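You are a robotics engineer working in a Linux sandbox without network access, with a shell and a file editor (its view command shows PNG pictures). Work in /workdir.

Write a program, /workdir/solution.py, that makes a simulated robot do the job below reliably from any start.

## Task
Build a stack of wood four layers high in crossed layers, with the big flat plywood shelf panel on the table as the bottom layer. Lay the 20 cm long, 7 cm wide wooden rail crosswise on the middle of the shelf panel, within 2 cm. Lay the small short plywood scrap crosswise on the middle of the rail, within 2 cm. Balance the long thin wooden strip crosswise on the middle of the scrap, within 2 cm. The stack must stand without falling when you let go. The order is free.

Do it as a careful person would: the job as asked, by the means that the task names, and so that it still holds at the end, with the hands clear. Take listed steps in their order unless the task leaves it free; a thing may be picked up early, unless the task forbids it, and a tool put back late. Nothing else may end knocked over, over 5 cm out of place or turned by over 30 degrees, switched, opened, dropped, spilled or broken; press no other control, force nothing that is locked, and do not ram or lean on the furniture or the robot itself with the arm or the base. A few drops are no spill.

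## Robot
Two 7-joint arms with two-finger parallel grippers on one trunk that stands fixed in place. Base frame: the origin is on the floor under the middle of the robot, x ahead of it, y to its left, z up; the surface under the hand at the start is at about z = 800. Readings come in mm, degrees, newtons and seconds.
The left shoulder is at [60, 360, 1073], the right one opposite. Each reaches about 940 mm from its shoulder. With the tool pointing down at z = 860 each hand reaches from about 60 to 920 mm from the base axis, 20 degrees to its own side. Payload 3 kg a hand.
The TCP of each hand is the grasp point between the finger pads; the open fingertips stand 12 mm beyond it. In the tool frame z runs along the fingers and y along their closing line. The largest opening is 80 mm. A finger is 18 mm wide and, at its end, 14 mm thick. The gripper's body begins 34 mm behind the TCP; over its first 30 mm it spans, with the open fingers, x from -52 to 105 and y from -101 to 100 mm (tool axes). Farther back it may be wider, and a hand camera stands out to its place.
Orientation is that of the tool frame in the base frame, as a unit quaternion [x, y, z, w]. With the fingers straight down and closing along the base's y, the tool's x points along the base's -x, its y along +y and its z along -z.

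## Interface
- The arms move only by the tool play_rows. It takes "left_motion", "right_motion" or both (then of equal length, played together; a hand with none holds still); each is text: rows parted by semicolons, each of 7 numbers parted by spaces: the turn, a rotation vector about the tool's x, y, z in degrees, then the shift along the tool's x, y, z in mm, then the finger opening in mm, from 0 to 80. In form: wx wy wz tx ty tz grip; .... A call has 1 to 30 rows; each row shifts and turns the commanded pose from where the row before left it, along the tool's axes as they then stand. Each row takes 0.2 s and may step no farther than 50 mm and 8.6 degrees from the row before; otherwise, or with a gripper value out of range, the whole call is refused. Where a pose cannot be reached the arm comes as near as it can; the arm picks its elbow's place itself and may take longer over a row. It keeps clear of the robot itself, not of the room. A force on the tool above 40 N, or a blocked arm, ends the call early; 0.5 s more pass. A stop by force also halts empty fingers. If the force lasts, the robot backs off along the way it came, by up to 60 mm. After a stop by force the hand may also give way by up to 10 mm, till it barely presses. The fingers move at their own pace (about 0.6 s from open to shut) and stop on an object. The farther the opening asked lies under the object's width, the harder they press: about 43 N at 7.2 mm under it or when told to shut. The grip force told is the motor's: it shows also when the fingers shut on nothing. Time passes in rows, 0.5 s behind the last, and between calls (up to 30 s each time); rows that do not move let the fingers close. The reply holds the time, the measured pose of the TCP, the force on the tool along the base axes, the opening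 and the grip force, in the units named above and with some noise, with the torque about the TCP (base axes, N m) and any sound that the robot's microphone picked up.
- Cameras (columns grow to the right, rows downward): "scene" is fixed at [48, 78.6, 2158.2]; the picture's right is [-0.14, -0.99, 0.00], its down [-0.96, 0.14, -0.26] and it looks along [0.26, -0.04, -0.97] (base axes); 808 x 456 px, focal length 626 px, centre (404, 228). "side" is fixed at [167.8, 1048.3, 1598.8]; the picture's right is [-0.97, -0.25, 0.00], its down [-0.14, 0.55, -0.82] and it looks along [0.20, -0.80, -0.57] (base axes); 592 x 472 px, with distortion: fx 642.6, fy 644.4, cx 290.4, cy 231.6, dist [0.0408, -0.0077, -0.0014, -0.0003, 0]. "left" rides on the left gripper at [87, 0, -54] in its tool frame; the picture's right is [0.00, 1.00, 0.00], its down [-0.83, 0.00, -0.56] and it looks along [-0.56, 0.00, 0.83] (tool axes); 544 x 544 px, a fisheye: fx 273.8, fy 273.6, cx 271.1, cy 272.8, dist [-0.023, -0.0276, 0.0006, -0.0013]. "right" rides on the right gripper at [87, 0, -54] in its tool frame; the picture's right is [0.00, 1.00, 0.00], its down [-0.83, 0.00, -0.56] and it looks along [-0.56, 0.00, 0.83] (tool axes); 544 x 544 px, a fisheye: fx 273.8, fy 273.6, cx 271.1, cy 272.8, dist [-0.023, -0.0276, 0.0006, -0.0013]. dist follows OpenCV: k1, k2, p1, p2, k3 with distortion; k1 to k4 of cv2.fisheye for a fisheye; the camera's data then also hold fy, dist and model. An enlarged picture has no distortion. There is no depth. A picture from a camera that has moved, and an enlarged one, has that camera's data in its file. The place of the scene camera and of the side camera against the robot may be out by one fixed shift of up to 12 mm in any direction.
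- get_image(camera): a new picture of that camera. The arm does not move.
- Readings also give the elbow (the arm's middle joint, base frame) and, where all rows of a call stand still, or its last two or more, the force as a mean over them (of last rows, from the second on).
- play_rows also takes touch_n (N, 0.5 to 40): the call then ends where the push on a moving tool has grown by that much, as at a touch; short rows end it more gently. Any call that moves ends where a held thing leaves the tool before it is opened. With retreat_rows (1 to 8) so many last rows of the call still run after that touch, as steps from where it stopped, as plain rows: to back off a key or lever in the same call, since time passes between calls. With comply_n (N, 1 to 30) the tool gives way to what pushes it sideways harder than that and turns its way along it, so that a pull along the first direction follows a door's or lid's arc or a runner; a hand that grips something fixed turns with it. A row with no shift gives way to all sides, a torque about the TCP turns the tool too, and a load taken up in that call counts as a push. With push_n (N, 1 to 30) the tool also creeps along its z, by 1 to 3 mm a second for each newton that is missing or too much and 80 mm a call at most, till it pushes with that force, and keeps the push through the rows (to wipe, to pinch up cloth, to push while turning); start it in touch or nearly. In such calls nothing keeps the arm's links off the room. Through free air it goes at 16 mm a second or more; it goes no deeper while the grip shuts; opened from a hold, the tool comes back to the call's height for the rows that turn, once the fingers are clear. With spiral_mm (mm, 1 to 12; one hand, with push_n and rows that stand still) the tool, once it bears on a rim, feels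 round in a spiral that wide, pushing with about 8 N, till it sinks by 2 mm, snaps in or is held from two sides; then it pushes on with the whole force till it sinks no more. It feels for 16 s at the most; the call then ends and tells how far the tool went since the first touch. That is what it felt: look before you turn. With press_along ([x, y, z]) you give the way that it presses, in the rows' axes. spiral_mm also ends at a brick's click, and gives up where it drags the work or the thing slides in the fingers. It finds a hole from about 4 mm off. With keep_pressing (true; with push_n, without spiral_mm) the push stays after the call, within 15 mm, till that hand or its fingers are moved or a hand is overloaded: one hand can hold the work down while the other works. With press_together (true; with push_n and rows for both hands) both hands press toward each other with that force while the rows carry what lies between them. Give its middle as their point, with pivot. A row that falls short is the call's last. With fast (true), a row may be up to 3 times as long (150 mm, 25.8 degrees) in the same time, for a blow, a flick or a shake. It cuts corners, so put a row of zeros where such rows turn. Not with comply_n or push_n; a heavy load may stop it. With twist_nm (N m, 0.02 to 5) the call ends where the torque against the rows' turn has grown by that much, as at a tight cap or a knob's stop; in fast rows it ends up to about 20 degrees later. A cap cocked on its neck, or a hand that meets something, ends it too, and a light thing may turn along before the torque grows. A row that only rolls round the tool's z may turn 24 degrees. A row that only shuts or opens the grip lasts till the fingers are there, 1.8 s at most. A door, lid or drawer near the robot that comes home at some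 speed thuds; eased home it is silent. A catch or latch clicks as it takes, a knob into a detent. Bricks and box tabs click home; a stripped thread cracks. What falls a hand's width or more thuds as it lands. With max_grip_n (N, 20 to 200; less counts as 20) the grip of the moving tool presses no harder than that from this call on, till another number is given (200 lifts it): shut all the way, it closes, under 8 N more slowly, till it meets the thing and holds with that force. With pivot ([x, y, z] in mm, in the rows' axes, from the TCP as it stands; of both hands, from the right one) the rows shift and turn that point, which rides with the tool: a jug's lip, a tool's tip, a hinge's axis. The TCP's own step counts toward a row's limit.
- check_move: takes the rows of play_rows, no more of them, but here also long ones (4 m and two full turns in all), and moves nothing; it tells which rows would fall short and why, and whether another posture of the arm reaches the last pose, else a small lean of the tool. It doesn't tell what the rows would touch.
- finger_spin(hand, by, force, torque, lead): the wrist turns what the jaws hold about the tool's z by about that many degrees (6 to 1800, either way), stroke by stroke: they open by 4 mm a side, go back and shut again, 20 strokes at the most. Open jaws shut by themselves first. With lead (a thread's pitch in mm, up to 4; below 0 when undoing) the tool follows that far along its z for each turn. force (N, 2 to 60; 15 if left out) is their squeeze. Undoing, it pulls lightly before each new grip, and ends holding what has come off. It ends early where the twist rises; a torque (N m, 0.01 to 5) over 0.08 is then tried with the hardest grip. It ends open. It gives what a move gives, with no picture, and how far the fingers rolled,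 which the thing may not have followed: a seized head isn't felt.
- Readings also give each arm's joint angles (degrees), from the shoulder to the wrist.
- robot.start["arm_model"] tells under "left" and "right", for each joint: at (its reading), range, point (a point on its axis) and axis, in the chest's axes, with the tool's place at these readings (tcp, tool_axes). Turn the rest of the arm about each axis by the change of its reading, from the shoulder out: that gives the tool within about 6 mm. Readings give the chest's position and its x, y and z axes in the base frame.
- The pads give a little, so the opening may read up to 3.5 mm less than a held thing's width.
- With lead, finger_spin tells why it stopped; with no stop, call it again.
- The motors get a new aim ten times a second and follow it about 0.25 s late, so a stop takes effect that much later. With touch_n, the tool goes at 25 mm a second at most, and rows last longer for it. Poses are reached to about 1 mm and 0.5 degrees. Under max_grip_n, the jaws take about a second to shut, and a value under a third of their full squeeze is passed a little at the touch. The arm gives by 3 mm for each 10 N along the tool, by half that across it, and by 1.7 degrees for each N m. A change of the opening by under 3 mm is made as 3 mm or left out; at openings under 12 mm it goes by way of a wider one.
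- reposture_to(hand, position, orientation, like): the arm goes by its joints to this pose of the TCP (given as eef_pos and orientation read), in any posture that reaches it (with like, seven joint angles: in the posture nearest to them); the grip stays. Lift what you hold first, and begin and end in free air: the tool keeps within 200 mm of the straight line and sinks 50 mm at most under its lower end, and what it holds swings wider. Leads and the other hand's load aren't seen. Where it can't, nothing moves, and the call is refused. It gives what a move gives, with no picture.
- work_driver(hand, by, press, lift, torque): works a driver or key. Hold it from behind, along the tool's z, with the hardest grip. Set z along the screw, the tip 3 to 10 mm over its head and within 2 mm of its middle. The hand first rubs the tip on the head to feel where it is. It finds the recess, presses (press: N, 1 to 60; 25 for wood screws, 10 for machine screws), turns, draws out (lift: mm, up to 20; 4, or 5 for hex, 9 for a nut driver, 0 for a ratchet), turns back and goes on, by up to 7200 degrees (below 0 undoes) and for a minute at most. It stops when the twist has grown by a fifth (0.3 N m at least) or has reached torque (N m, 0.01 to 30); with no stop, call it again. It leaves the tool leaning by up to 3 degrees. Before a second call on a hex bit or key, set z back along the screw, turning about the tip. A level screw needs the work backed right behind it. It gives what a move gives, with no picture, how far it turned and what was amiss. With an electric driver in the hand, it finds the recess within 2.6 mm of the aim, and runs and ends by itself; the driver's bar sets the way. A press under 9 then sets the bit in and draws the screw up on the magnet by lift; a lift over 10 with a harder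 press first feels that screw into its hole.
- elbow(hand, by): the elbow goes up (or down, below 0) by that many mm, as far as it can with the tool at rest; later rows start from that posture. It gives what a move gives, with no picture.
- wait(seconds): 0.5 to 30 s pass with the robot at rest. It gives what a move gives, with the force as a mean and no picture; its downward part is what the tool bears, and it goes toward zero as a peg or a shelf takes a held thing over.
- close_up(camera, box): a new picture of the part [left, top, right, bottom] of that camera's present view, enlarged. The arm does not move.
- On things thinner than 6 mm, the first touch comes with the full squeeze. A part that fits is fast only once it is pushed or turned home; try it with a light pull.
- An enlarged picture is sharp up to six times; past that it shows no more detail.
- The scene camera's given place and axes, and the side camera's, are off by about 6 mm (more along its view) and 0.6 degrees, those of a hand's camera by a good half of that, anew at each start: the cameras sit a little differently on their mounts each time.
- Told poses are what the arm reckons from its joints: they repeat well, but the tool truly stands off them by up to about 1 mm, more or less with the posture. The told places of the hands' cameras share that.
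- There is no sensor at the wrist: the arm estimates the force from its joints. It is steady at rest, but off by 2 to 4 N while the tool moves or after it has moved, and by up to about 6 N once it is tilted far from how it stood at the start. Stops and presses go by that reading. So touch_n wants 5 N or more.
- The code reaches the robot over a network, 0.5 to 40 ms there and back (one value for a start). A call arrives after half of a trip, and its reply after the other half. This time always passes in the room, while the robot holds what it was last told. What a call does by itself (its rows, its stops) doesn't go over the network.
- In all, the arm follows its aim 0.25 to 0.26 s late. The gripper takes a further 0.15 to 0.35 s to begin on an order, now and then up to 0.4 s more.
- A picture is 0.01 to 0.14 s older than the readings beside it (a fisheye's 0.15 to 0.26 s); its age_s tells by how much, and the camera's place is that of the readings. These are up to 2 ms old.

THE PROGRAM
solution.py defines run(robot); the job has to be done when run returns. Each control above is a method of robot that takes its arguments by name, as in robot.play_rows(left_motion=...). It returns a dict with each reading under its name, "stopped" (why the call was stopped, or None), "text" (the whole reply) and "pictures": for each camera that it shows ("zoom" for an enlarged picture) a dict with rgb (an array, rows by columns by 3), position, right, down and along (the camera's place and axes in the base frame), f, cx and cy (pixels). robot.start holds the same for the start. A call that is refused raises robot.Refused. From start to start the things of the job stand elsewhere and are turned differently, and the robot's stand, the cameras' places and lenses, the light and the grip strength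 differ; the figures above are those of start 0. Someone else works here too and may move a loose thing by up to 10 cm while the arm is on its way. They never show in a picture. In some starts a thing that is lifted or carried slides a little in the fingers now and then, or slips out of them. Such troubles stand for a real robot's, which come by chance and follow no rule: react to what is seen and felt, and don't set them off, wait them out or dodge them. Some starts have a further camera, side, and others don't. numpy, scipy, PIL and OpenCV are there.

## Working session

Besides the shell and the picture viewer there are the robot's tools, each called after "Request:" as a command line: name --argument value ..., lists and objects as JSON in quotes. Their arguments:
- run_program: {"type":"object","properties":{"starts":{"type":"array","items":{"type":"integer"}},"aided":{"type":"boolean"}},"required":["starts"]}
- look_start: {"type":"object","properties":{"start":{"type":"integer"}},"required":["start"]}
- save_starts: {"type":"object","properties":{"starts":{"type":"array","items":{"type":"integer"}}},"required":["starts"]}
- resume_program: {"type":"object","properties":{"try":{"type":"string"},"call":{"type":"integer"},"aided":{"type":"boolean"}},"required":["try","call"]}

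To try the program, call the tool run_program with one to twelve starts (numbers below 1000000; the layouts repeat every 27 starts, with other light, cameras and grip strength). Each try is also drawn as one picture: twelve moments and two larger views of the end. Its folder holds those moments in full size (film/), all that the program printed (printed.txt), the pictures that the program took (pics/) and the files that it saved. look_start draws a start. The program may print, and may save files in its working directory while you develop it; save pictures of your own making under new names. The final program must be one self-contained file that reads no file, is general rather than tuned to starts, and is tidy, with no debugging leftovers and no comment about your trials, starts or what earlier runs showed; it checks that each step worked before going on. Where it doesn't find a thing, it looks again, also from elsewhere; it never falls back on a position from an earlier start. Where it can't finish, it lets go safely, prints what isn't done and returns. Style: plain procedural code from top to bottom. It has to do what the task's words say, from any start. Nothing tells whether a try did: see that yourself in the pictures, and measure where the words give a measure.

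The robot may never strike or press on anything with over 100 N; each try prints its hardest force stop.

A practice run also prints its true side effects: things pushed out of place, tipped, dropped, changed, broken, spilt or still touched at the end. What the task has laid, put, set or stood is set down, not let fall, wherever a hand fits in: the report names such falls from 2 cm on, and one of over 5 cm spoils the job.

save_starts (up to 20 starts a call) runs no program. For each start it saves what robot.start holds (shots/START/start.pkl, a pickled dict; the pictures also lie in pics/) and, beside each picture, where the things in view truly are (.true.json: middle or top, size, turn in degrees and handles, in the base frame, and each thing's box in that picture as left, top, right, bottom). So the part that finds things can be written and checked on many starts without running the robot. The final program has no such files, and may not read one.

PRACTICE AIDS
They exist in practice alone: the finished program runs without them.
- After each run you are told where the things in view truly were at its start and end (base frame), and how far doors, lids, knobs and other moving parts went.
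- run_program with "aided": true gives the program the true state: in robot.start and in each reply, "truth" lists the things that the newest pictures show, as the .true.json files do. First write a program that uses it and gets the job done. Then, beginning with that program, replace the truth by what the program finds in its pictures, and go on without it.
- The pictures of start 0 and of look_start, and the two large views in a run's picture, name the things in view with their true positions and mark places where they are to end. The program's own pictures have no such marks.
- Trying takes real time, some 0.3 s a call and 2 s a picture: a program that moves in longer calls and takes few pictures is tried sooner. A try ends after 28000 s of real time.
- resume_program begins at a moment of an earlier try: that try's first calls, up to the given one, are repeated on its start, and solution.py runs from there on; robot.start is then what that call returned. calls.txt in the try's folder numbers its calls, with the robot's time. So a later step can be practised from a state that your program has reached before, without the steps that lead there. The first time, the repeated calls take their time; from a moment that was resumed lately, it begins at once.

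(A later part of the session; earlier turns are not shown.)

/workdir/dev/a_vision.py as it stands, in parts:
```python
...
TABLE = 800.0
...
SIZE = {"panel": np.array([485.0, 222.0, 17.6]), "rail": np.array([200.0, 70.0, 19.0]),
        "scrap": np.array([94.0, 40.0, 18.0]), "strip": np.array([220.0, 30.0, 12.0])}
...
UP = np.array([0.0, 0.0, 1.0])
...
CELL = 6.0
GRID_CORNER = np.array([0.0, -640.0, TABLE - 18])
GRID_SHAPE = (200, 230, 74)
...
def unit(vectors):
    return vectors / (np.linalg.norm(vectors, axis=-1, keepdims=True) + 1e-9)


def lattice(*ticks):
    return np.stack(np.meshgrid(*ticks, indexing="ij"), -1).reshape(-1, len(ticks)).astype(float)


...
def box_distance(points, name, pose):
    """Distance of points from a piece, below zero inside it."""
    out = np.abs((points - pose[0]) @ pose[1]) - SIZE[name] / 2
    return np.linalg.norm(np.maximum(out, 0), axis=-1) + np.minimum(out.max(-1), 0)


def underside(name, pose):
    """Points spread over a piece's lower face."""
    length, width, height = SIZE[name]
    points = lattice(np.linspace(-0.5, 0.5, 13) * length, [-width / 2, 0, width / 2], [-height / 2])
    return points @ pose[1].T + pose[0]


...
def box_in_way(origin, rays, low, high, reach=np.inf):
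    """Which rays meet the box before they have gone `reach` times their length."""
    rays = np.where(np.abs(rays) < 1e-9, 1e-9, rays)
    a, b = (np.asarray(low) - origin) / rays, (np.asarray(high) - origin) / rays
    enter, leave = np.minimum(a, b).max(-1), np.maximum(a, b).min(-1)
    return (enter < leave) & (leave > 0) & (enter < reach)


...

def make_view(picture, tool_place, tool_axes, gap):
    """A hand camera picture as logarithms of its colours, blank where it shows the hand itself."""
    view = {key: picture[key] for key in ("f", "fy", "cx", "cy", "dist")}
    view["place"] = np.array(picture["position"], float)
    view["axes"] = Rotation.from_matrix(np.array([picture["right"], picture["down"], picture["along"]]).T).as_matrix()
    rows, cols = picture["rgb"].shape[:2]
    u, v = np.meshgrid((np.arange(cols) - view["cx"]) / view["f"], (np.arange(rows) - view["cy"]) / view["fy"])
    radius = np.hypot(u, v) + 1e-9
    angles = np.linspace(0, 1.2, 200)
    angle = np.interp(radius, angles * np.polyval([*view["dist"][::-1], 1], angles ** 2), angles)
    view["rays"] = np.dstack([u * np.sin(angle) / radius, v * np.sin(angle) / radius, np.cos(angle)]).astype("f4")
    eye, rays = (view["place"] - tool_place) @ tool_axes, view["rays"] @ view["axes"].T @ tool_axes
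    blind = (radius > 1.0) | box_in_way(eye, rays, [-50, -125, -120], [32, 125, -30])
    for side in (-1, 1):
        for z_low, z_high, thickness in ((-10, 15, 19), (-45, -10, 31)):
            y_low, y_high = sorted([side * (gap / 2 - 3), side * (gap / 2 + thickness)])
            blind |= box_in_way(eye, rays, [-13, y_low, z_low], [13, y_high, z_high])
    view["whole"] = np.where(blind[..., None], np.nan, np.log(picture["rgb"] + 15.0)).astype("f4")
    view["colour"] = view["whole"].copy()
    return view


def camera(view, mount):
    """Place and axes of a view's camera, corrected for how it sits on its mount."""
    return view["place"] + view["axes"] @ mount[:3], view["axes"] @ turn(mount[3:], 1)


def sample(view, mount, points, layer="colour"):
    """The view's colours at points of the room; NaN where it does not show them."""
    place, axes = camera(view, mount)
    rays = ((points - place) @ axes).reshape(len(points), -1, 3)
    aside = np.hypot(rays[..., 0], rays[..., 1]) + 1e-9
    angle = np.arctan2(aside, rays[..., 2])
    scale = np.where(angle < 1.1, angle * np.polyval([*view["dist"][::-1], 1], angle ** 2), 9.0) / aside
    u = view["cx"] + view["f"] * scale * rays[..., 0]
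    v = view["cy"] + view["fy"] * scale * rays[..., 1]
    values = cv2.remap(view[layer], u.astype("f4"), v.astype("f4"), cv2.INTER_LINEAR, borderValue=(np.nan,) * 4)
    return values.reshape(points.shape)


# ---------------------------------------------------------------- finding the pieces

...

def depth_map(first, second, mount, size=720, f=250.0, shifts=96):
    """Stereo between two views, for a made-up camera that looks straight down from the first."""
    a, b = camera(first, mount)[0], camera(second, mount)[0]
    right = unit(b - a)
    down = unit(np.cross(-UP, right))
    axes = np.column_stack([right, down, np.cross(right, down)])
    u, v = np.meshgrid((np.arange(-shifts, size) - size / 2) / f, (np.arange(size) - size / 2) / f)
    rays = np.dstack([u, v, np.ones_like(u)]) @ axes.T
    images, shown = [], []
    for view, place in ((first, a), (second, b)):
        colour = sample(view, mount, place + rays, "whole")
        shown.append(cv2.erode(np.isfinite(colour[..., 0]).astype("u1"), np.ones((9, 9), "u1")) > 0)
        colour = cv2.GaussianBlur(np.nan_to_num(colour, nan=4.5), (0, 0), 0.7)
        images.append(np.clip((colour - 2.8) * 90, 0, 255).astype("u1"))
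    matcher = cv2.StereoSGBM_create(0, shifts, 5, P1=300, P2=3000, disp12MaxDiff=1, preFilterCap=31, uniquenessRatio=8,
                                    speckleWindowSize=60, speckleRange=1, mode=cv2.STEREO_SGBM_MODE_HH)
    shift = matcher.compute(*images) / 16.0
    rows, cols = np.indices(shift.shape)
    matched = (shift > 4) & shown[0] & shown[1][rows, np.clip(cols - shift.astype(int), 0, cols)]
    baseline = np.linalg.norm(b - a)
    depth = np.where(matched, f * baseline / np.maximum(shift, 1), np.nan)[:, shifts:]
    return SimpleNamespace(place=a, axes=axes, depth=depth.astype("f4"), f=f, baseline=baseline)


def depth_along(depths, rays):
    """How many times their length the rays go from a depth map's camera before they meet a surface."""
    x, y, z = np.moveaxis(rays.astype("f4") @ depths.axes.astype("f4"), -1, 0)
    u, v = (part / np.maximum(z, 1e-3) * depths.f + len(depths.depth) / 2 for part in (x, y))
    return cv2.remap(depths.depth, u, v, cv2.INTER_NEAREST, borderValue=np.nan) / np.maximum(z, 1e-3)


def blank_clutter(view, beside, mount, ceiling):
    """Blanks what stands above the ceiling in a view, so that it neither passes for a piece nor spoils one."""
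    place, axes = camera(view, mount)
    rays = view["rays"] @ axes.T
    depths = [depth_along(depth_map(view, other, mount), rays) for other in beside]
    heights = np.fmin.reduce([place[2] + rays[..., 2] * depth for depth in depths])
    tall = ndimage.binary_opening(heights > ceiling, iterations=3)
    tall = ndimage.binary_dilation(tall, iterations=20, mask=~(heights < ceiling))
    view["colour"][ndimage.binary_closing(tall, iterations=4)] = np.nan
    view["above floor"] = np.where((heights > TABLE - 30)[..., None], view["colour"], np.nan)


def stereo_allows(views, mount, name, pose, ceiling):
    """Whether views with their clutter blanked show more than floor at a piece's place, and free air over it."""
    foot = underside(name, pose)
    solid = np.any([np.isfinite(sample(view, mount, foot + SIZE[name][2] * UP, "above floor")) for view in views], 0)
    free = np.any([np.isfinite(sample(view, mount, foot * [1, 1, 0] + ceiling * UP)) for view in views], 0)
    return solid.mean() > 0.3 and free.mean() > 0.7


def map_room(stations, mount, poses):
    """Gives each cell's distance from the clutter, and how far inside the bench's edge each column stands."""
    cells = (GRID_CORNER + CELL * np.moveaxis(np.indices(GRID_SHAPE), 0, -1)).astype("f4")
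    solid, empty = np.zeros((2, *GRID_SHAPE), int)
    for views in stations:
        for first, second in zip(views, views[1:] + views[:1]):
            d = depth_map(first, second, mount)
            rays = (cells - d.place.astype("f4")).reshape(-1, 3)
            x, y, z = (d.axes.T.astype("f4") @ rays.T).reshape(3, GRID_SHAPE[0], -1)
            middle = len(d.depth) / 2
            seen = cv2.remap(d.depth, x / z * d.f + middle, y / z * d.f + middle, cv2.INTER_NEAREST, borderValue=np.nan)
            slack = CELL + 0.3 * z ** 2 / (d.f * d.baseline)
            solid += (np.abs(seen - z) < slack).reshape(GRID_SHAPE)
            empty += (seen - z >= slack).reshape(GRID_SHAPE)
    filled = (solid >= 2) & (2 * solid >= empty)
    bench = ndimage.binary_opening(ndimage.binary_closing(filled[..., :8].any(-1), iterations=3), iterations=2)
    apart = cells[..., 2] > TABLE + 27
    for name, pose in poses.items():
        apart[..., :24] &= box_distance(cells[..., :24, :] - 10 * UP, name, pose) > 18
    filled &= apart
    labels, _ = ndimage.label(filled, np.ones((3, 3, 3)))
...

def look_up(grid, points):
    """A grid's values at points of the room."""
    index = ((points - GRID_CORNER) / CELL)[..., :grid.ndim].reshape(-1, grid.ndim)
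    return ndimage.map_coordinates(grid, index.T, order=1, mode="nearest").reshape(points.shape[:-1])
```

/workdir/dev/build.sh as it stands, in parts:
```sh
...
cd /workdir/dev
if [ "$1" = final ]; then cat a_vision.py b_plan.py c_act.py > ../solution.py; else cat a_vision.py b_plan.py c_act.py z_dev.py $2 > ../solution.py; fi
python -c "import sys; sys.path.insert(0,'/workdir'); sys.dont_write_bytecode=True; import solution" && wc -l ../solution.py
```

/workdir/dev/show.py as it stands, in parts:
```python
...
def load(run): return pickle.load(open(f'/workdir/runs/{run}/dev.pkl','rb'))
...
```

```bash
cd /workdir/dev && cp a_vision.py old/a_vision_6.py && python t17.py 011_start69 old69 >/dev/null && python - <<'E'
def sub(path, old, new, n=1):
    s=open(path).read(); assert s.count(old)==n,(path,old,s.count(old)); open(path,'w').write(s.replace(old,new))
A='a_vision.py'
s=open(A).read()
a=s.index('def make_view('); b=s.index('def camera(')
s=s[:a]+'''def pixel_rays(view, rows, cols):
    """Each pixel's ray in the camera's axes, and whether it lies in the useful part of the fisheye's circle."""
    u, v = np.meshgrid((np.arange(cols) - view["cx"]) / view["f"], (np.arange(rows) - view["cy"]) / view["fy"])
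    radius = np.hypot(u, v) + 1e-9
    angles = np.linspace(0, 1.2, 200)
    angle = np.interp(radius, angles * np.polyval([*view["dist"][::-1], 1], angles ** 2), angles)
    return np.dstack([u * np.sin(angle) / radius, v * np.sin(angle) / radius, np.cos(angle)]).astype("f4"), radius <= 1


def make_view(picture, tool_place, tool_axes, gap):
    """A hand camera picture as logarithms of its colours, blank where it shows the hand itself."""
    view = {key: picture[key] for key in ("f", "fy", "cx", "cy", "dist")}
    view["place"] = np.array(picture["position"], float)
    view["axes"] = Rotation.from_matrix(np.array([picture["right"], picture["down"], picture["along"]]).T).as_matrix()
    rays, useful = pixel_rays(view, *picture["rgb"].shape[:2])
    eye, rays = (view["place"] - tool_place) @ tool_axes, rays @ (view["axes"].T @ tool_axes).astype("f4")
    blind = ~useful | box_in_way(eye, rays, [-50, -125, -120], [32, 125, -30])
    for side in (-1, 1):
        for z_low, z_high, thickness in ((-10, 15, 19), (-45, -10, 31)):
            y_low, y_high = sorted([side * (gap / 2 - 3), side * (gap / 2 + thickness)])
            blind |= box_in_way(eye, rays, [-13, y_low, z_low], [13, y_high, z_high])
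    view["whole"] = view["colour"] = np.where(blind[..., None], np.nan, np.log(picture["rgb"].astype("f4") + 15))
    return view


'''+s[b:]
a=s.index('def sample('); b=s.index('# ---------------------------------------------------------------- finding')
s=s[:a]+'''def sample(view, mount, points, layer="colour"):
    """A layer of the view at points of the room; NaN where it does not show them."""
    place, axes = (part.astype("f4") for part in camera(view, mount))
    rays = ((points.astype("f4") - place) @ axes).reshape(len(points), -1, 3)
    aside = np.hypot(rays[..., 0], rays[..., 1]) + 1e-9
    angle = np.arctan2(aside, rays[..., 2])
    scale = np.where(angle < 1.1, angle * np.polyval(np.float32([*view["dist"][::-1], 1]), angle ** 2), 9) / aside
    u = view["cx"] + view["f"] * scale * rays[..., 0]
    v = view["cy"] + view["fy"] * scale * rays[..., 1]
    values = cv2.remap(view[layer], u.astype("f4"), v.astype("f4"), cv2.INTER_LINEAR, borderValue=(np.nan,) * 4)
    return values.reshape(*points.shape[:-1], -1)


'''+s[b:]
a=s.index('def depth_map('); b=s.index('def depth_along(')
s=s[:a]+'''def disparities(left, right, shifts, band=120, margin=30):
    """Matches two pictures, band by band to spare memory."""
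    matcher = cv2.StereoSGBM_create(0, shifts, 5, P1=300, P2=3000, disp12MaxDiff=1, preFilterCap=31, uniquenessRatio=8,
                                    speckleWindowSize=60, speckleRange=1, mode=cv2.STEREO_SGBM_MODE_HH)
    bands = []
    for top in range(0, len(left), band):
        rows = slice(max(top - margin, 0), top + band + margin)
        bands.append(matcher.compute(left[rows], right[rows])[top - rows.start:][:band])
    return np.vstack(bands).astype("f4") / 16


def depth_map(first, second, mount, size=720, f=250.0, shifts=96):
    """Stereo between two views, for a made-up camera that looks straight down from the first."""
    a, b = camera(first, mount)[0], camera(second, mount)[0]
    right = unit(b - a)
    down = unit(np.cross(-UP, right))
    axes = np.column_stack([right, down, np.cross(right, down)])
    u, v = np.meshgrid(*(np.arange(low, size, dtype="f4") - size / 2 for low in (-shifts, 0)))
    rays = np.dstack([u, v, np.full_like(u, f)]) @ axes.T.astype("f4")
    images, shown = [], []
    for view, place in ((first, a), (second, b)):
        colour = sample(view, mount, place.astype("f4") + rays, "whole")
        shown.append(cv2.erode(np.isfinite(colour[..., 0]).astype("u1"), np.ones((9, 9), "u1")) > 0)
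        colour = cv2.GaussianBlur(np.nan_to_num(colour, nan=4.5), (0, 0), 0.7)
        images.append(np.clip((colour - 2.8) * 90, 0, 255).astype("u1"))
    shift = disparities(*images, shifts)
    partner = np.maximum(np.arange(size + shifts) - shift.astype(int), 0).clip(max=size + shifts - 1)
    matched = (shift > 4) & shown[0] & np.take_along_axis(shown[1], partner, 1)
    baseline = np.linalg.norm(b - a)
    depth = np.where(matched, f * baseline / np.maximum(shift, 1), np.nan)[:, shifts:]
    return SimpleNamespace(place=a, axes=axes, depth=depth.astype("f4"), f=f, baseline=baseline)


'''+s[b:]
a=s.index('def blank_clutter('); b=s.index('def look_up(')
s=s[:a]+'''def blank_clutter(view, beside, mount, ceiling):
    """Blanks what stands above the ceiling in a view, so that it neither passes for a piece nor spoils one."""
    place, axes = camera(view, mount)
    rays = pixel_rays(view, *view["whole"].shape[:2])[0] @ axes.T.astype("f4")
    depths = [depth_along(depth_map(view, other, mount), rays) for other in beside]
    view["heights"] = np.fmin.reduce([place[2] + rays[..., 2] * depth for depth in depths]).astype("f4")
    tall = ndimage.binary_opening(view["heights"] > ceiling, iterations=3)
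    tall = ndimage.binary_dilation(tall, iterations=20, mask=~(view["heights"] < ceiling))
    view["colour"] = np.where(ndimage.binary_closing(tall, iterations=4)[..., None], np.nan, view["whole"])


def stereo_allows(views, mount, name, pose, ceiling):
    """Whether views with their clutter blanked show more than floor at a piece's place, and free air over it."""
    foot = underside(name, pose)
    solid = np.any([sample(view, mount, foot + SIZE[name][2] * UP, "heights") > TABLE - 30 for view in views], 0)
    free = np.any([np.isfinite(sample(view, mount, foot * [1, 1, 0] + ceiling * UP)) for view in views], 0)
    return solid.mean() > 0.3 and free.mean() > 0.7


def cells_of(level):
    """The places of the cells on one level of the grid."""
    return (GRID_CORNER + CELL * lattice(*map(range, GRID_SHAPE[:2]), [level])).reshape(*GRID_SHAPE[:2], 3)


def stereo_votes(stations, mount):
    """For each cell, how many pairs of views see a surface there, and how many see through it."""
    solid, empty = np.zeros((2, *GRID_SHAPE), "u1")
    for views in stations:
        for first, second in zip(views, views[1:] + views[:1]):
            depths = depth_map(first, second, mount)
            for level in range(GRID_SHAPE[2]):
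                rays = cells_of(level) - depths.place
                far = rays @ depths.axes[:, 2]
                beyond = (depth_along(depths, rays) - 1) * far
                slack = CELL + 0.3 * far ** 2 / (depths.f * depths.baseline)
                solid[..., level] += np.abs(beyond) < slack
                empty[..., level] += beyond >= slack
    return solid, empty


def distances(filled):
    """Each cell's distance from the nearest filled one."""
    squares = np.full(filled.shape, 200 ** 2, "f4")
    for level in np.flatnonzero(filled.any((0, 1))):
        across = ndimage.distance_transform_edt(~filled[..., level]).astype("f4")
        upward = np.arange(filled.shape[2], dtype="f4") - int(level)
        np.minimum(squares, across[..., None] ** 2 + upward ** 2, out=squares)
    return CELL * np.sqrt(squares)


def map_room(stations, mount, poses):
    """Gives each cell's distance from the clutter, and how far inside the bench's edge each column stands."""
    solid, empty = stereo_votes(stations, mount)
    filled = (solid >= 2) & (2 * solid >= empty)
    bench = ndimage.binary_opening(ndimage.binary_closing(filled[..., :8].any(-1), iterations=3), iterations=2)
    apart = np.ones(GRID_SHAPE, bool)
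    apart[..., :8] = False
    for level in range(8, 24):
        for name, pose in poses.items():
            apart[..., level] &= box_distance(cells_of(level) - 10 * UP, name, pose) > 18
    filled &= apart
    labels, _ = ndimage.label(filled, np.ones((3, 3, 3)))
    filled[filled] = np.bincount(labels[filled])[labels[filled]] >= 25
    # What no camera has seen through counts as filled, under a surface or close to one.
    unseen = (empty < 2) & apart
    filled |= unseen & np.logical_or.accumulate(filled[..., ::-1], -1)[..., ::-1]
    filled = ndimage.binary_dilation(filled, iterations=8, mask=unseen & (empty == 0))
    filled[..., :8] = filled[..., 8:9]
    return distances(filled), ndimage.distance_transform_edt(ndimage.binary_fill_holes(bench), CELL)


'''+s[b:]
open(A,'w').write(s)
sub(A,'''    a, b = (np.asarray(low) - origin) / rays, (np.asarray(high) - origin) / rays
''','''    a, b = (np.subtract(corner, origin, dtype=rays.dtype) / rays for corner in (low, high))
''')
E
python t17.py 015_start70 new; python t17.py 011_start69 new69 | tail -3; python - <<'E'
import pickle,numpy as np
for k in ('','69'):
    (c0,b0),(c1,b1)=(pickle.load(open(f'/tmp/map_{n}{k}.pkl','rb')) for n in('old','new'))
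    print(c0.dtype,c1.dtype,(c0==0).sum(),(c1==0).sum())
    m=(c0<40)|(c1<40); m[:25]=False; m[170:]=False; m[:,:55]=False; m[:,195:]=False
    d=(c1-c0)[m]; print('clutter diff pct',np.percentile(d,[0.1,1,5,50,95,99,99.9]).round(1),'bench',np.percentile((b1-b0)[b0>20],[1,50,99]).round(1))
E
```

```text
imports now 95 peak 95 MB
loaded now 104 peak 144 MB
stations now 183 peak 255 MB
propose now 176 peak 236 MB 3.2848708629608154
map now 222 peak 290 MB 7.948494911193848
plan now 223 peak 223 MB
path now 223 peak 223 MB
map now 222 peak 290 MB 7.926660776138306
plan now 222 peak 222 MB
path now 222 peak 222 MB
float32 float32 87865 87857
clutter diff pct [-11.5  -3.5  -0.    0.    0.    6.5  13.4] bench [-2.2  0.   3.8]
float32 float32 78106 78385
clutter diff pct [-6.  -4.5 -0.   0.   0.   5.8 16.6] bench [-3.5  0.   5.7]
```

```bash
cd /workdir/dev && ls -la && cat a_vision.py
```

```text
total 110720
drwxr-xr-x 3 agent agent     4096 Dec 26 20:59 .
drwxr-xr-x 7 agent agent     4096 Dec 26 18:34 ..
-rw-r--r-- 1 agent agent    23655 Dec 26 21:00 a_vision.py
-rw-r--r-- 1 agent agent    15786 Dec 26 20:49 b_plan.py
-rwxr-xr-x 1 agent agent      305 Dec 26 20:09 build.sh
-rw-r--r-- 1 agent agent    18764 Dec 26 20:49 c_act.py
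-rw-r--r-- 1 agent agent     2492 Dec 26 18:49 collect.py
-rw-r--r-- 1 agent agent      884 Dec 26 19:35 crop.py
-rw-r--r-- 1 agent agent      965 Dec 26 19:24 ds.py
-rw-r--r-- 1 agent agent     2070 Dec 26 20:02 ev.py
-rw-r--r-- 1 agent agent     2040 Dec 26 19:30 f2.py
-rw-r--r-- 1 agent agent      847 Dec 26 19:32 f3.py
-rw-r--r-- 1 agent agent     1151 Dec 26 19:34 f4.py
-rw-r--r-- 1 agent agent      565 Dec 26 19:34 f5.py
-rw-r--r-- 1 agent agent      687 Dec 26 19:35 f6.py
-rw-r--r-- 1 agent agent     1432 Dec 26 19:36 f7.py
-rw-r--r-- 1 agent agent      594 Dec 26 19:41 f8.py
-rw-r--r-- 1 agent agent     1550 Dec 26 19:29 feat.py
-rw-r--r-- 1 agent agent     1269 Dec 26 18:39 head0.py
-rw-r--r-- 1 agent agent 50730794 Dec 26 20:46 held.pkl
-rw-r--r-- 1 agent agent     1394 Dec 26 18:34 lay.py
-rwxr-xr-x 1 agent agent      358 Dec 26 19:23 lg.sh
-rw-r--r-- 1 agent agent  2679770 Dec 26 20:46 m1.png
-rw-r--r-- 1 agent agent  2211369 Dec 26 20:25 m2.png
-rw-r--r-- 1 agent agent 13984998 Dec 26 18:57 map_1.pkl
-rw-r--r-- 1 agent agent 13984998 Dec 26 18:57 map_13.pkl
-rw-r--r-- 1 agent agent 13984998 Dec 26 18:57 map_21.pkl
-rw-r--r-- 1 agent agent 13984998 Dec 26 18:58 map_6.pkl
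-rw-r--r-- 1 agent agent     2291 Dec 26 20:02 mkset.py
-rw-r--r-- 1 agent agent      627 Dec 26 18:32 mont.py
-rw-r--r-- 1 agent agent      167 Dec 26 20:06 o1.txt
-rw-r--r-- 1 agent agent      151 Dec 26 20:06 o2.txt
drwxr-xr-x 2 agent agent     4096 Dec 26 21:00 old
-rw-r--r-- 1 agent agent   788713 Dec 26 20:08 rows.pkl
-rw-r--r-- 1 agent agent    46830 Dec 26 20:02 set_008_start0.pkl
-rw-r--r-- 1 agent agent    40313 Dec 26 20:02 set_009_start13.pkl
-rw-r--r-- 1 agent agent    40134 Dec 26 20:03 set_009_start2.pkl
-rw-r--r-- 1 agent agent    41286 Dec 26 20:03 set_009_start21.pkl
-rw-r--r-- 1 agent agent    44802 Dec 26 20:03 set_009_start25.pkl
-rw-r--r-- 1 agent agent    37872 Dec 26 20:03 set_009_start26.pkl
-rw-r--r-- 1 agent agent    45681 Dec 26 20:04 set_009_start3.pkl
-rw-r--r-- 1 agent agent    40132 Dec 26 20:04 set_009_start5.pkl
-rw-r--r-- 1 agent agent    40332 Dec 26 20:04 set_009_start6.pkl
-rw-r--r-- 1 agent agent    44200 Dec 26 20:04 set_010_start34.pkl
-rw-r--r-- 1 agent agent    39517 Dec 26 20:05 set_010_start44.pkl
-rw-r--r-- 1 agent agent    40409 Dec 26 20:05 set_010_start48.pkl
-rw-r--r-- 1 agent agent    45773 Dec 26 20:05 set_010_start52.pkl
-rw-r--r-- 1 agent agent    40132 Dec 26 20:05 set_010_start58.pkl
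-rw-r--r-- 1 agent agent    40300 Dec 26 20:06 set_010_start62.pkl
-rw-r--r-- 1 agent agent    40317 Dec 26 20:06 set_010_start63.pkl
-rw-r--r-- 1 agent agent    39127 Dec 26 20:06 set_010_start64.pkl
-rw-r--r-- 1 agent agent     1449 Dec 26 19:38 show.py
-rw-r--r-- 1 agent agent     3225 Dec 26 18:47 ste.py
-rw-r--r-- 1 agent agent      592 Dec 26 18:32 summ.py
-rw-r--r-- 1 agent agent      742 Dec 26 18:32 summ2.py
-rw-r--r-- 1 agent agent      386 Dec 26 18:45 t1.py
-rw-r--r-- 1 agent agent     1170 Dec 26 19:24 t10.py
-rw-r--r-- 1 agent agent      592 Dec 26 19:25 t11.py
-rw-r--r-- 1 agent agent     1058 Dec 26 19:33 t12.py
-rw-r--r-- 1 agent agent     1203 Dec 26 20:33 t13.py
-rw-r--r-- 1 agent agent     1322 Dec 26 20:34 t14.py
-rw-r--r-- 1 agent agent      542 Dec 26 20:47 t15.py
-rw-r--r-- 1 agent agent     1325 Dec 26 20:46 t16.py
-rw-r--r-- 1 agent agent     1318 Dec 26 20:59 t17.py
-rw-r--r-- 1 agent agent      937 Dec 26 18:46 t2.py
-rw-r--r-- 1 agent agent      651 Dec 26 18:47 t3.py
-rw-r--r-- 1 agent agent     1327 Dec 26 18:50 t4.py
-rw-r--r-- 1 agent agent     1133 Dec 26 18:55 t5.py
-rw-r--r-- 1 agent agent     1632 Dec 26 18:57 t6.py
-rw-r--r-- 1 agent agent     1390 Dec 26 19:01 t7.py
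-rw-r--r-- 1 agent agent     1207 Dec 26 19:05 t8.py
-rw-r--r-- 1 agent agent     2243 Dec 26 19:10 t9.py
-rw-r--r-- 1 agent agent      724 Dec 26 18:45 v0.py
-rw-r--r-- 1 agent agent    11110 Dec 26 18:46 vis.py
-rwxr-xr-x 1 agent agent     1166 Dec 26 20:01 weak.sh
-rw-r--r-- 1 agent agent     1320 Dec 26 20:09 y_drop.py
-rw-r--r-- 1 agent agent     4332 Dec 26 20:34 z_dev.py
"""Stacks rail, scrap and strip crosswise on the shelf panel, with the left arm.

The hand camera surveys the bench: the pieces are found by their outlines, the clutter by stereo.
A piece that the hand cannot get round is first slid clear under the fingertips. Every step is
checked, and the next one is chosen from where the pieces are then seen to lie.

Lengths are in mm and angles in degrees. A piece's pose is (centre, axes), with x along its length.
A hand pose is (x, y, z, yaw, pitch, roll), with all angles zero when the fingers point down.
"""
from types import SimpleNamespace

import cv2
import numpy as np
from scipy import ndimage, optimize
from scipy.spatial.transform import Rotation

TABLE = 800.0
LAYERS = ["panel", "rail", "scrap", "strip"]
SIZE = {"panel": np.array([485.0, 222.0, 17.6]), "rail": np.array([200.0, 70.0, 19.0]),
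        "scrap": np.array([94.0, 40.0, 18.0]), "strip": np.array([220.0, 30.0, 12.0])}

# Blends of the logarithms of red, green and blue. Sun and shade leave the redness much as it is.
TONE = np.array([-0.6, 1.6, 0.0], "f4")
WARMTH = np.array([1.2, 0.0, -1.2], "f4")
REDNESS = np.array([1.0, -1.6, 0.6], "f4")
REDDER_THAN_PANEL = {"panel": 0.0, "rail": 0.0, "scrap": -0.025, "strip": -0.012}
GRAIN = 0.025  # the steepest change of tone that is put down to the wood's grain
GLARE = np.log(248 + 15.0)
CONVINCING = 0.57  # the likeness from which a pose is taken,
SURE = 0.7         # and from which it needs no second look

UP = np.array([0.0, 0.0, 1.0])
SIDES = np.array([[1.0, 0, 0], [-1, 0, 0], [0, 1, 0], [0, -1, 0]])
FINGERS_DOWN = np.diag([-1.0, 1.0, -1.0])
SHOULDER = np.array([60.0, 360.0, 1073.0])
CAMERA_ON_TOOL = np.array([87.0, 0.0, -54.0])
MOUNT_SPREAD = np.array([3, 3, 3, 0.3, 0.3, 0.3])  # how far the camera may sit off its given place
FLAT = (30, 30, 0, 0, 0, 10)                       # how far a fit may shift and turn a piece that lies flat,
ANY_WAY = (30, 30, 10, 15, 15, 10)                 # and one that may lean on another

CELL = 6.0
GRID_CORNER = np.array([0.0, -640.0, TABLE - 18])
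GRID_SHAPE = (200, 230, 74)


# ---------------------------------------------------------------- geometry

def turn(axis, degrees):
    return Rotation.from_rotvec(np.radians(degrees) * np.asarray(axis, float)).as_matrix()


def unit(vectors):
    return vectors / (np.linalg.norm(vectors, axis=-1, keepdims=True) + 1e-9)


def lattice(*ticks):
    return np.stack(np.meshgrid(*ticks, indexing="ij"), -1).reshape(-1, len(ticks)).astype(float)


def heading(pose):
    return np.degrees(np.arctan2(pose[1][1, 0], pose[1][0, 0]))


def flat_pose(name, xy, base, yaw):
    return np.array([xy[0], xy[1], base + SIZE[name][2] / 2]), turn(UP, yaw)


def is_flat(pose):
    return pose[1][2, 2] > 0.99999


def top_of(name, pose):
    return pose[0][2] + SIZE[name][2] / 2


def without(poses, *names):
    return {name: pose for name, pose in poses.items() if name not in names}


def box_distance(points, name, pose):
    """Distance of points from a piece, below zero inside it."""
    out = np.abs((points - pose[0]) @ pose[1]) - SIZE[name] / 2
    return np.linalg.norm(np.maximum(out, 0), axis=-1) + np.minimum(out.max(-1), 0)


def underside(name, pose):
    """Points spread over a piece's lower face."""
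    length, width, height = SIZE[name]
    points = lattice(np.linspace(-0.5, 0.5, 13) * length, [-width / 2, 0, width / 2], [-height / 2])
    return points @ pose[1].T + pose[0]


def overlap(name, pose, other, other_pose):
    """How deep two pieces reach into each other as seen from above; below zero if they are apart."""
    depths = []
    for axis in (*pose[1].T[:2], *other_pose[1].T[:2]):
        axis = unit(axis * [1, 1, 0])
        reach = np.abs(axis @ pose[1]) @ SIZE[name] / 2 + np.abs(axis @ other_pose[1]) @ SIZE[other] / 2
        depths.append(reach - abs(axis @ (pose[0] - other_pose[0])))
    return min(depths)


def box_in_way(origin, rays, low, high, reach=np.inf):
    """Which rays meet the box before they have gone `reach` times their length."""
    rays = np.where(np.abs(rays) < 1e-9, 1e-9, rays)
    a, b = (np.subtract(corner, origin, dtype=rays.dtype) / rays for corner in (low, high))
    enter, leave = np.minimum(a, b).max(-1), np.maximum(a, b).min(-1)
    return (enter < leave) & (leave > 0) & (enter < reach)


def hidden(eye, points, poses):
    """Which points lie behind a piece, as seen from the eye."""
    covered = np.zeros(points.shape[:-1], bool)
    for name, (centre, axes) in poses.items():
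        box = SIZE[name] / 2 + [2, 2, -1.5]
        covered |= box_in_way((eye - centre) @ axes, (points - eye) @ axes, -box, box, 1.0)
    return covered


# ---------------------------------------------------------------- pictures

def pixel_rays(view, rows, cols):
    """Each pixel's ray in the camera's axes, and whether it lies in the useful part of the fisheye's circle."""
    u, v = np.meshgrid((np.arange(cols) - view["cx"]) / view["f"], (np.arange(rows) - view["cy"]) / view["fy"])
    radius = np.hypot(u, v) + 1e-9
    angles = np.linspace(0, 1.2, 200)
    angle = np.interp(radius, angles * np.polyval([*view["dist"][::-1], 1], angles ** 2), angles)
    return np.dstack([u * np.sin(angle) / radius, v * np.sin(angle) / radius, np.cos(angle)]).astype("f4"), radius <= 1


def make_view(picture, tool_place, tool_axes, gap):
    """A hand camera picture as logarithms of its colours, blank where it shows the hand itself."""
    view = {key: picture[key] for key in ("f", "fy", "cx", "cy", "dist")}
    view["place"] = np.array(picture["position"], float)
    view["axes"] = Rotation.from_matrix(np.array([picture["right"], picture["down"], picture["along"]]).T).as_matrix()
    rays, useful = pixel_rays(view, *picture["rgb"].shape[:2])
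    eye, rays = (view["place"] - tool_place) @ tool_axes, rays @ (view["axes"].T @ tool_axes).astype("f4")
    blind = ~useful | box_in_way(eye, rays, [-50, -125, -120], [32, 125, -30])
    for side in (-1, 1):
        for z_low, z_high, thickness in ((-10, 15, 19), (-45, -10, 31)):
            y_low, y_high = sorted([side * (gap / 2 - 3), side * (gap / 2 + thickness)])
            blind |= box_in_way(eye, rays, [-13, y_low, z_low], [13, y_high, z_high])
    view["whole"] = view["colour"] = np.where(blind[..., None], np.nan, np.log(picture["rgb"].astype("f4") + 15))
    return view


def camera(view, mount):
    """Place and axes of a view's camera, corrected for how it sits on its mount."""
    return view["place"] + view["axes"] @ mount[:3], view["axes"] @ turn(mount[3:], 1)


def sample(view, mount, points, layer="colour"):
    """A layer of the view at points of the room; NaN where it does not show them."""
    place, axes = (part.astype("f4") for part in camera(view, mount))
    rays = ((points.astype("f4") - place) @ axes).reshape(len(points), -1, 3)
    aside = np.hypot(rays[..., 0], rays[..., 1]) + 1e-9
    angle = np.arctan2(aside, rays[..., 2])
    scale = np.where(angle < 1.1, angle * np.polyval(np.float32([*view["dist"][::-1], 1]), angle ** 2), 9) / aside
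    u = view["cx"] + view["f"] * scale * rays[..., 0]
    v = view["cy"] + view["fy"] * scale * rays[..., 1]
    values = cv2.remap(view[layer], u.astype("f4"), v.astype("f4"), cv2.INTER_LINEAR, borderValue=(np.nan,) * 4)
    return values.reshape(*points.shape[:-1], -1)


# ---------------------------------------------------------------- finding the pieces

def propose(views, mount, base, centre=(560, 50), span=1300, step=2.5, count=5):
    """For each piece, the likeliest poses lying flat at height `base`, by its outline in all views."""
    n = int(span / step) // 2 * 2 + 1
    ticks = (np.arange(n) - n // 2) * step
    xs, ys = np.meshgrid(centre[0] + ticks, centre[1] + ticks)
    slopes = []
    for view in views:
        tones = [sample(view, mount, np.dstack([xs, ys, np.full_like(xs, z)])) @ TONE for z in (base, base + 16)]
        foot, top = (np.gradient(cv2.GaussianBlur(tone, (5, 5), 1.0), step) for tone in tones)
        slopes.append((foot, top, (view["place"][0] - xs).astype("f4"), (view["place"][1] - ys).astype("f4")))
    seen_by = sum(np.isfinite(top[0] + top[1]).astype("f4") for _, top, _, _ in slopes)
    best = {name: (np.zeros((n, n), "f4"), np.zeros((n, n))) for name in LAYERS}
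    for yaw in np.arange(0, 90, 2.0):
        spin = cv2.getRotationMatrix2D((n // 2, n // 2), yaw, 1)
        edges = []
        for angle in np.radians(yaw + np.array([0, 180, 90, 270])):
            c, s = np.float32(np.cos(angle)), np.float32(np.sin(angle))
            total = 0
            for foot, top, dx, dy in slopes:
                # A side that faces the camera ends at its foot, one that faces away at its top.
                gy, gx = np.where(dx * c + dy * s > 0, foot, top)
                fall = -(gx * c + gy * s)
                fall = np.fmax(np.maximum(fall, -0.3 * fall) - np.abs(gx * s - gy * c), 0)
                total = total + cv2.dilate(fall / (fall + 0.02), np.ones((3, 3), "u1"))
            edges.append(cv2.warpAffine(total / (seen_by + 0.5), spin, (n, n)))
        for name, (scores, yaws) in best.items():
            length, width = np.round(SIZE[name][:2] / step).astype(int).tolist()
            for extra, a, b in ((0, length, width), (90, width, length)):
                score = (np.roll(cv2.blur(edges[0], (1, b)), -(a // 2), 1)
                         * np.roll(cv2.blur(edges[1], (1, b)), a // 2, 1)
                         * np.roll(cv2.blur(edges[2], (a, 1)), -(b // 2), 0)
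                         * np.roll(cv2.blur(edges[3], (a, 1)), b // 2, 0))
                score = cv2.warpAffine(score, spin, (n, n), flags=cv2.INTER_LINEAR | cv2.WARP_INVERSE_MAP)
                yaws[score > scores] = yaw + extra
                np.maximum(scores, score, out=scores)
    proposals = {name: [] for name in LAYERS}
    for name, (scores, yaws) in best.items():
        for _ in range(count):
            i, j = np.unravel_index(scores.argmax(), scores.shape)
            proposals[name].append(flat_pose(name, (xs[i, j], ys[i, j]), base, yaws[i, j]))
            cv2.circle(scores, (int(j), int(i)), int(25 / step), 0, -1)
    return proposals


def find_edges(view, mount, name, pose, others, window):
    """Looks for a piece's edges within `window` of where its pose puts them, stretch by stretch."""
    half, (centre, axes) = SIZE[name] / 2, pose
    place, view_axes = camera(view, mount)
    eye = (place - centre) @ axes
    spots, sides, facing, stretches = [], [], [], []
    for side, normal in enumerate(SIDES):
        along = np.abs(np.cross(normal, UP))
        length = along @ half - 3
        faces_camera = eye @ normal > np.abs(normal) @ half
        for part in np.linspace(-length, length, max(2, round(length / 9)) * 7).reshape(-1, 7):
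            stretch = len(spots)
            for height in (half[2], -half[2])[:1 + faces_camera]:
                spots.append(normal * half + part[:, None] * along + height * UP)
                sides.append(side)
                facing.append(faces_camera)
                stretches.append(stretch)
    spots, normals = np.array(spots), SIDES[sides]
    offsets = np.arange(-window - 4, window + 4.1, 0.5)
    across = spots[:, :, None] + offsets[:, None] * normals[:, None, None]
    profiles = sample(view, mount, across @ axes.T + centre).mean(1)
    profiles[hidden(place, spots @ axes.T + centre, others).any(1)] = np.nan
    fall = -2 * ndimage.gaussian_filter1d(profiles, 1.6, axis=1, order=1, radius=5)
    shown = np.isfinite(fall[:, np.abs(offsets) <= 2, 0]).all(1)
    # The pieces are mostly paler than what lies round them.
    strength = np.hypot(np.maximum(fall @ TONE, -0.6 * fall @ TONE), fall @ WARMTH)
    grain = np.minimum(np.nanpercentile(strength[shown], 35, axis=1), GRAIN) if shown.any() else 0
    strength = np.nan_to_num(strength)
    peaks = (strength >= np.roll(strength, 1, 1)) & (strength > np.roll(strength, -1, 1)) & (np.abs(offsets) <= window)
    rows = np.arange(len(spots))
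    i = (strength * peaks * (1 - 0.5 * (offsets / window) ** 2)).argmax(1).clip(1, len(offsets) - 2)
    before, at, after = (strength[rows, i + k] for k in (-1, 0, 1))
    offset = offsets[i] + 0.25 * np.clip((before - after) / np.minimum(before - 2 * at + after, -1e-9), -2, 2)
    rays = ((spots[:, 3] + offset[:, None] * normals) @ axes.T + centre - place)[shown]
    ranges = np.linalg.norm(rays, axis=1)
    return SimpleNamespace(ray=rays @ view_axes, side=np.array(sides)[shown], facing=np.array(facing)[shown],
                           stretch=np.array(stretches)[shown],
                           clarity=np.clip(((at * peaks[rows, i])[shown] - grain) / (0.03 + grain), 0, 1),
                           noise=0.4 + (0.3 + 0.0013 * ranges) * ranges / np.maximum(-rays[:, 2], 30))


def edge_misses(view, mount, name, pose, edges):
    """How far outside the piece each edge lies; on a side that faces the camera, from its top or its foot."""
    place, view_axes = camera(view, mount)
    half, normals = SIZE[name] / 2, SIDES[edges.side]
    eye, rays = (place - pose[0]) @ pose[1], edges.ray @ view_axes.T @ pose[1]
    top, foot = (((eye + rays * ((z - eye[2]) / rays[:, 2:])) * normals).sum(1) - np.abs(normals) @ half
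                 for z in (half[2], -half[2]))
    return np.where(edges.facing & (np.abs(foot) < np.abs(top)), foot, top)


def fit(views, mount, poses, others, slack=FLAT, windows=(8, 5, 3), calibrate=False):
    """Moves the poses, and to calibrate also the camera's mount, onto the edges seen. Gives both."""
    spread = np.concatenate([np.tile(slack, len(poses)), MOUNT_SPREAD * calibrate])
    free = spread > 0
    start = np.concatenate([np.zeros(6 * len(poses)), mount])

    def unpack(values):
        x = start.copy()
        x[free] = values * spread[free]
        return {name: (centre + axes @ step[:3], axes @ turn(step[3:], 1))
                for (name, (centre, axes)), step in zip(poses.items(), x.reshape(-1, 6))}, x[-6:]

    def errors(values):
        moved, seat = unpack(values)
        misses = np.concatenate([edge_misses(view, seat, name, moved[name], e) / e.noise for view, name, e in found])
        return np.concatenate([np.sign(misses) * np.sqrt(np.log1p((misses * 3 / window) ** 2)) * weights, values])

    values = start[free] / spread[free]
    for window in windows:
        moved, seat = unpack(values)
        found = [(view, name, find_edges(view, seat, name, pose, without({**others, **moved}, name), window))
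                 for view in views for name, pose in moved.items()]
        weights = np.concatenate([np.sqrt(2 * e.clarity / np.bincount(e.side)[e.side]) for _, _, e in found])
        values = optimize.least_squares(errors, values, max_nfev=15, x_scale="jac").x
    return unpack(values)


def edge_support(views, mount, name, pose, others):
    """The shares of a piece's ends and of its long sides that show an edge; NaN where they are out of sight."""
    good, weight, count = np.zeros((3, 4))
    for view in views:
        e = find_edges(view, mount, name, pose, others, 4)
        marks = (np.abs(edge_misses(view, mount, name, pose, e)) < 0.6 + 1.3 * e.noise) * e.clarity
        for stretch in set(e.stretch):
            rows = e.stretch == stretch
            side, sharpness = e.side[rows][0], e.noise[rows][0] ** -2
            good[side] += sharpness * marks[rows].max()
            weight[side] += sharpness
            count[side] += 1
    shares, trust = (good / (weight + 1e-9)).reshape(2, 2), (count / (count + 2)).reshape(2, 2)
    return (shares * trust).sum(1) / np.where(trust.any(1), trust.sum(1), np.nan)


def face_colours(view, mount, name, pose, others):
    """The colours that a view shows on a piece's top."""
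    spots = lattice(np.linspace(-1, 1, 15), np.linspace(-1, 1, 5), [1]) * (SIZE[name] / 2 - [7, 7, 0])
    patches = (spots[:, None] + 1.5 * SIDES) @ pose[1].T + pose[0]
    colours = sample(view, mount, patches).mean(1)[~hidden(camera(view, mount)[0], patches[:, 0], others)]
    return colours[np.isfinite(colours[:, 0])]


def panel_redness(views, mount, poses):
    """How red the panel looks in this camera and light; NaN if glare hides it."""
    colours = np.vstack([face_colours(view, mount, "panel", poses["panel"], without(poses, "panel")) for view in views])
    colours = colours[colours.max(1) < GLARE]
    return np.median(colours @ REDNESS) if len(colours) > 30 else np.nan


def likeness(views, mount, name, pose, others, redness):
    """From 0 to 1, how well outline and colour bear the pose out; 0 unless an end and a long side are in sight."""
    fitting = []
    for face in (face_colours(view, mount, name, pose, others) for view in views):
        if len(face) > 5:
            off = np.nan_to_num(face @ REDNESS - redness - REDDER_THAN_PANEL[name]) * (face.max(1) < GLARE)
            even = np.abs(face @ TONE - np.median(face @ TONE)) < 0.5
            fitting.extend(np.clip(2 - np.abs(off) / 0.035, 0, 1) * even)
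    shares = edge_support(views, mount, name, pose, others)
    return np.nan_to_num(shares.mean() + shares.min()) / 2 * min(sum(fitting) / (0.85 * len(fitting) + 1), 1)


# ---------------------------------------------------------------- mapping the clutter

def disparities(left, right, shifts, band=120, margin=30):
    """Matches two pictures, band by band to spare memory."""
    matcher = cv2.StereoSGBM_create(0, shifts, 5, P1=300, P2=3000, disp12MaxDiff=1, preFilterCap=31, uniquenessRatio=8,
                                    speckleWindowSize=60, speckleRange=1, mode=cv2.STEREO_SGBM_MODE_HH)
    bands = []
    for top in range(0, len(left), band):
        rows = slice(max(top - margin, 0), top + band + margin)
        bands.append(matcher.compute(left[rows], right[rows])[top - rows.start:][:band])
    return np.vstack(bands).astype("f4") / 16


def depth_map(first, second, mount, size=720, f=250.0, shifts=96):
    """Stereo between two views, for a made-up camera that looks straight down from the first."""
    a, b = camera(first, mount)[0], camera(second, mount)[0]
    right = unit(b - a)
    down = unit(np.cross(-UP, right))
    axes = np.column_stack([right, down, np.cross(right, down)])
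    u, v = np.meshgrid(*(np.arange(low, size, dtype="f4") - size / 2 for low in (-shifts, 0)))
    rays = np.dstack([u, v, np.full_like(u, f)]) @ axes.T.astype("f4")
    images, shown = [], []
    for view, place in ((first, a), (second, b)):
        colour = sample(view, mount, place.astype("f4") + rays, "whole")
        shown.append(cv2.erode(np.isfinite(colour[..., 0]).astype("u1"), np.ones((9, 9), "u1")) > 0)
        colour = cv2.GaussianBlur(np.nan_to_num(colour, nan=4.5), (0, 0), 0.7)
        images.append(np.clip((colour - 2.8) * 90, 0, 255).astype("u1"))
    shift = disparities(*images, shifts)
    partner = np.maximum(np.arange(size + shifts) - shift.astype(int), 0).clip(max=size + shifts - 1)
    matched = (shift > 4) & shown[0] & np.take_along_axis(shown[1], partner, 1)
    baseline = np.linalg.norm(b - a)
    depth = np.where(matched, f * baseline / np.maximum(shift, 1), np.nan)[:, shifts:]
    return SimpleNamespace(place=a, axes=axes, depth=depth.astype("f4"), f=f, baseline=baseline)


def depth_along(depths, rays):
    """How many times their length the rays go from a depth map's camera before they meet a surface."""
    x, y, z = np.moveaxis(rays.astype("f4") @ depths.axes.astype("f4"), -1, 0)
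    u, v = (part / np.maximum(z, 1e-3) * depths.f + len(depths.depth) / 2 for part in (x, y))
    return cv2.remap(depths.depth, u, v, cv2.INTER_NEAREST, borderValue=np.nan) / np.maximum(z, 1e-3)


def blank_clutter(view, beside, mount, ceiling):
    """Blanks what stands above the ceiling in a view, so that it neither passes for a piece nor spoils one."""
    place, axes = camera(view, mount)
    rays = pixel_rays(view, *view["whole"].shape[:2])[0] @ axes.T.astype("f4")
    depths = [depth_along(depth_map(view, other, mount), rays) for other in beside]
    view["heights"] = np.fmin.reduce([place[2] + rays[..., 2] * depth for depth in depths]).astype("f4")
    tall = ndimage.binary_opening(view["heights"] > ceiling, iterations=3)
    tall = ndimage.binary_dilation(tall, iterations=20, mask=~(view["heights"] < ceiling))
    view["colour"] = np.where(ndimage.binary_closing(tall, iterations=4)[..., None], np.nan, view["whole"])


def stereo_allows(views, mount, name, pose, ceiling):
    """Whether views with their clutter blanked show more than floor at a piece's place, and free air over it."""
    foot = underside(name, pose)
    solid = np.any([sample(view, mount, foot + SIZE[name][2] * UP, "heights") > TABLE - 30 for view in views], 0)
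    free = np.any([np.isfinite(sample(view, mount, foot * [1, 1, 0] + ceiling * UP)) for view in views], 0)
    return solid.mean() > 0.3 and free.mean() > 0.7


def cells_of(level):
    """The places of the cells on one level of the grid."""
    return (GRID_CORNER + CELL * lattice(*map(range, GRID_SHAPE[:2]), [level])).reshape(*GRID_SHAPE[:2], 3)


def stereo_votes(stations, mount):
    """For each cell, how many pairs of views see a surface there, and how many see through it."""
    solid, empty = np.zeros((2, *GRID_SHAPE), "u1")
    for views in stations:
        for first, second in zip(views, views[1:] + views[:1]):
            depths = depth_map(first, second, mount)
            for level in range(GRID_SHAPE[2]):
                rays = cells_of(level) - depths.place
                far = rays @ depths.axes[:, 2]
                beyond = (depth_along(depths, rays) - 1) * far
                slack = CELL + 0.3 * far ** 2 / (depths.f * depths.baseline)
                solid[..., level] += np.abs(beyond) < slack
                empty[..., level] += beyond >= slack
    return solid, empty


def distances(filled):
    """Each cell's distance from the nearest filled one."""
    squares = np.full(filled.shape, 200 ** 2, "f4")
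    for level in np.flatnonzero(filled.any((0, 1))):
        across = ndimage.distance_transform_edt(~filled[..., level]).astype("f4")
        upward = np.arange(filled.shape[2], dtype="f4") - int(level)
        np.minimum(squares, across[..., None] ** 2 + upward ** 2, out=squares)
    return CELL * np.sqrt(squares)


def map_room(stations, mount, poses):
    """Gives each cell's distance from the clutter, and how far inside the bench's edge each column stands."""
    solid, empty = stereo_votes(stations, mount)
    filled = (solid >= 2) & (2 * solid >= empty)
    bench = ndimage.binary_opening(ndimage.binary_closing(filled[..., :8].any(-1), iterations=3), iterations=2)
    apart = np.ones(GRID_SHAPE, bool)
    apart[..., :8] = False
    for level in range(8, 24):
        for name, pose in poses.items():
            apart[..., level] &= box_distance(cells_of(level) - 10 * UP, name, pose) > 18
    filled &= apart
    labels, _ = ndimage.label(filled, np.ones((3, 3, 3)))
    filled[filled] = np.bincount(labels[filled])[labels[filled]] >= 25
    # What no camera has seen through counts as filled, under a surface or close to one.
    unseen = (empty < 2) & apart
    filled |= unseen & np.logical_or.accumulate(filled[..., ::-1], -1)[..., ::-1]
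    filled = ndimage.binary_dilation(filled, iterations=8, mask=unseen & (empty == 0))
    filled[..., :8] = filled[..., 8:9]
    return distances(filled), ndimage.distance_transform_edt(ndimage.binary_fill_holes(bench), CELL)


def look_up(grid, points):
    """A grid's values at points of the room."""
    index = ((points - GRID_CORNER) / CELL)[..., :grid.ndim].reshape(-1, grid.ndim)
    return ndimage.map_coordinates(grid, index.T, order=1, mode="nearest").reshape(points.shape[:-1])
```

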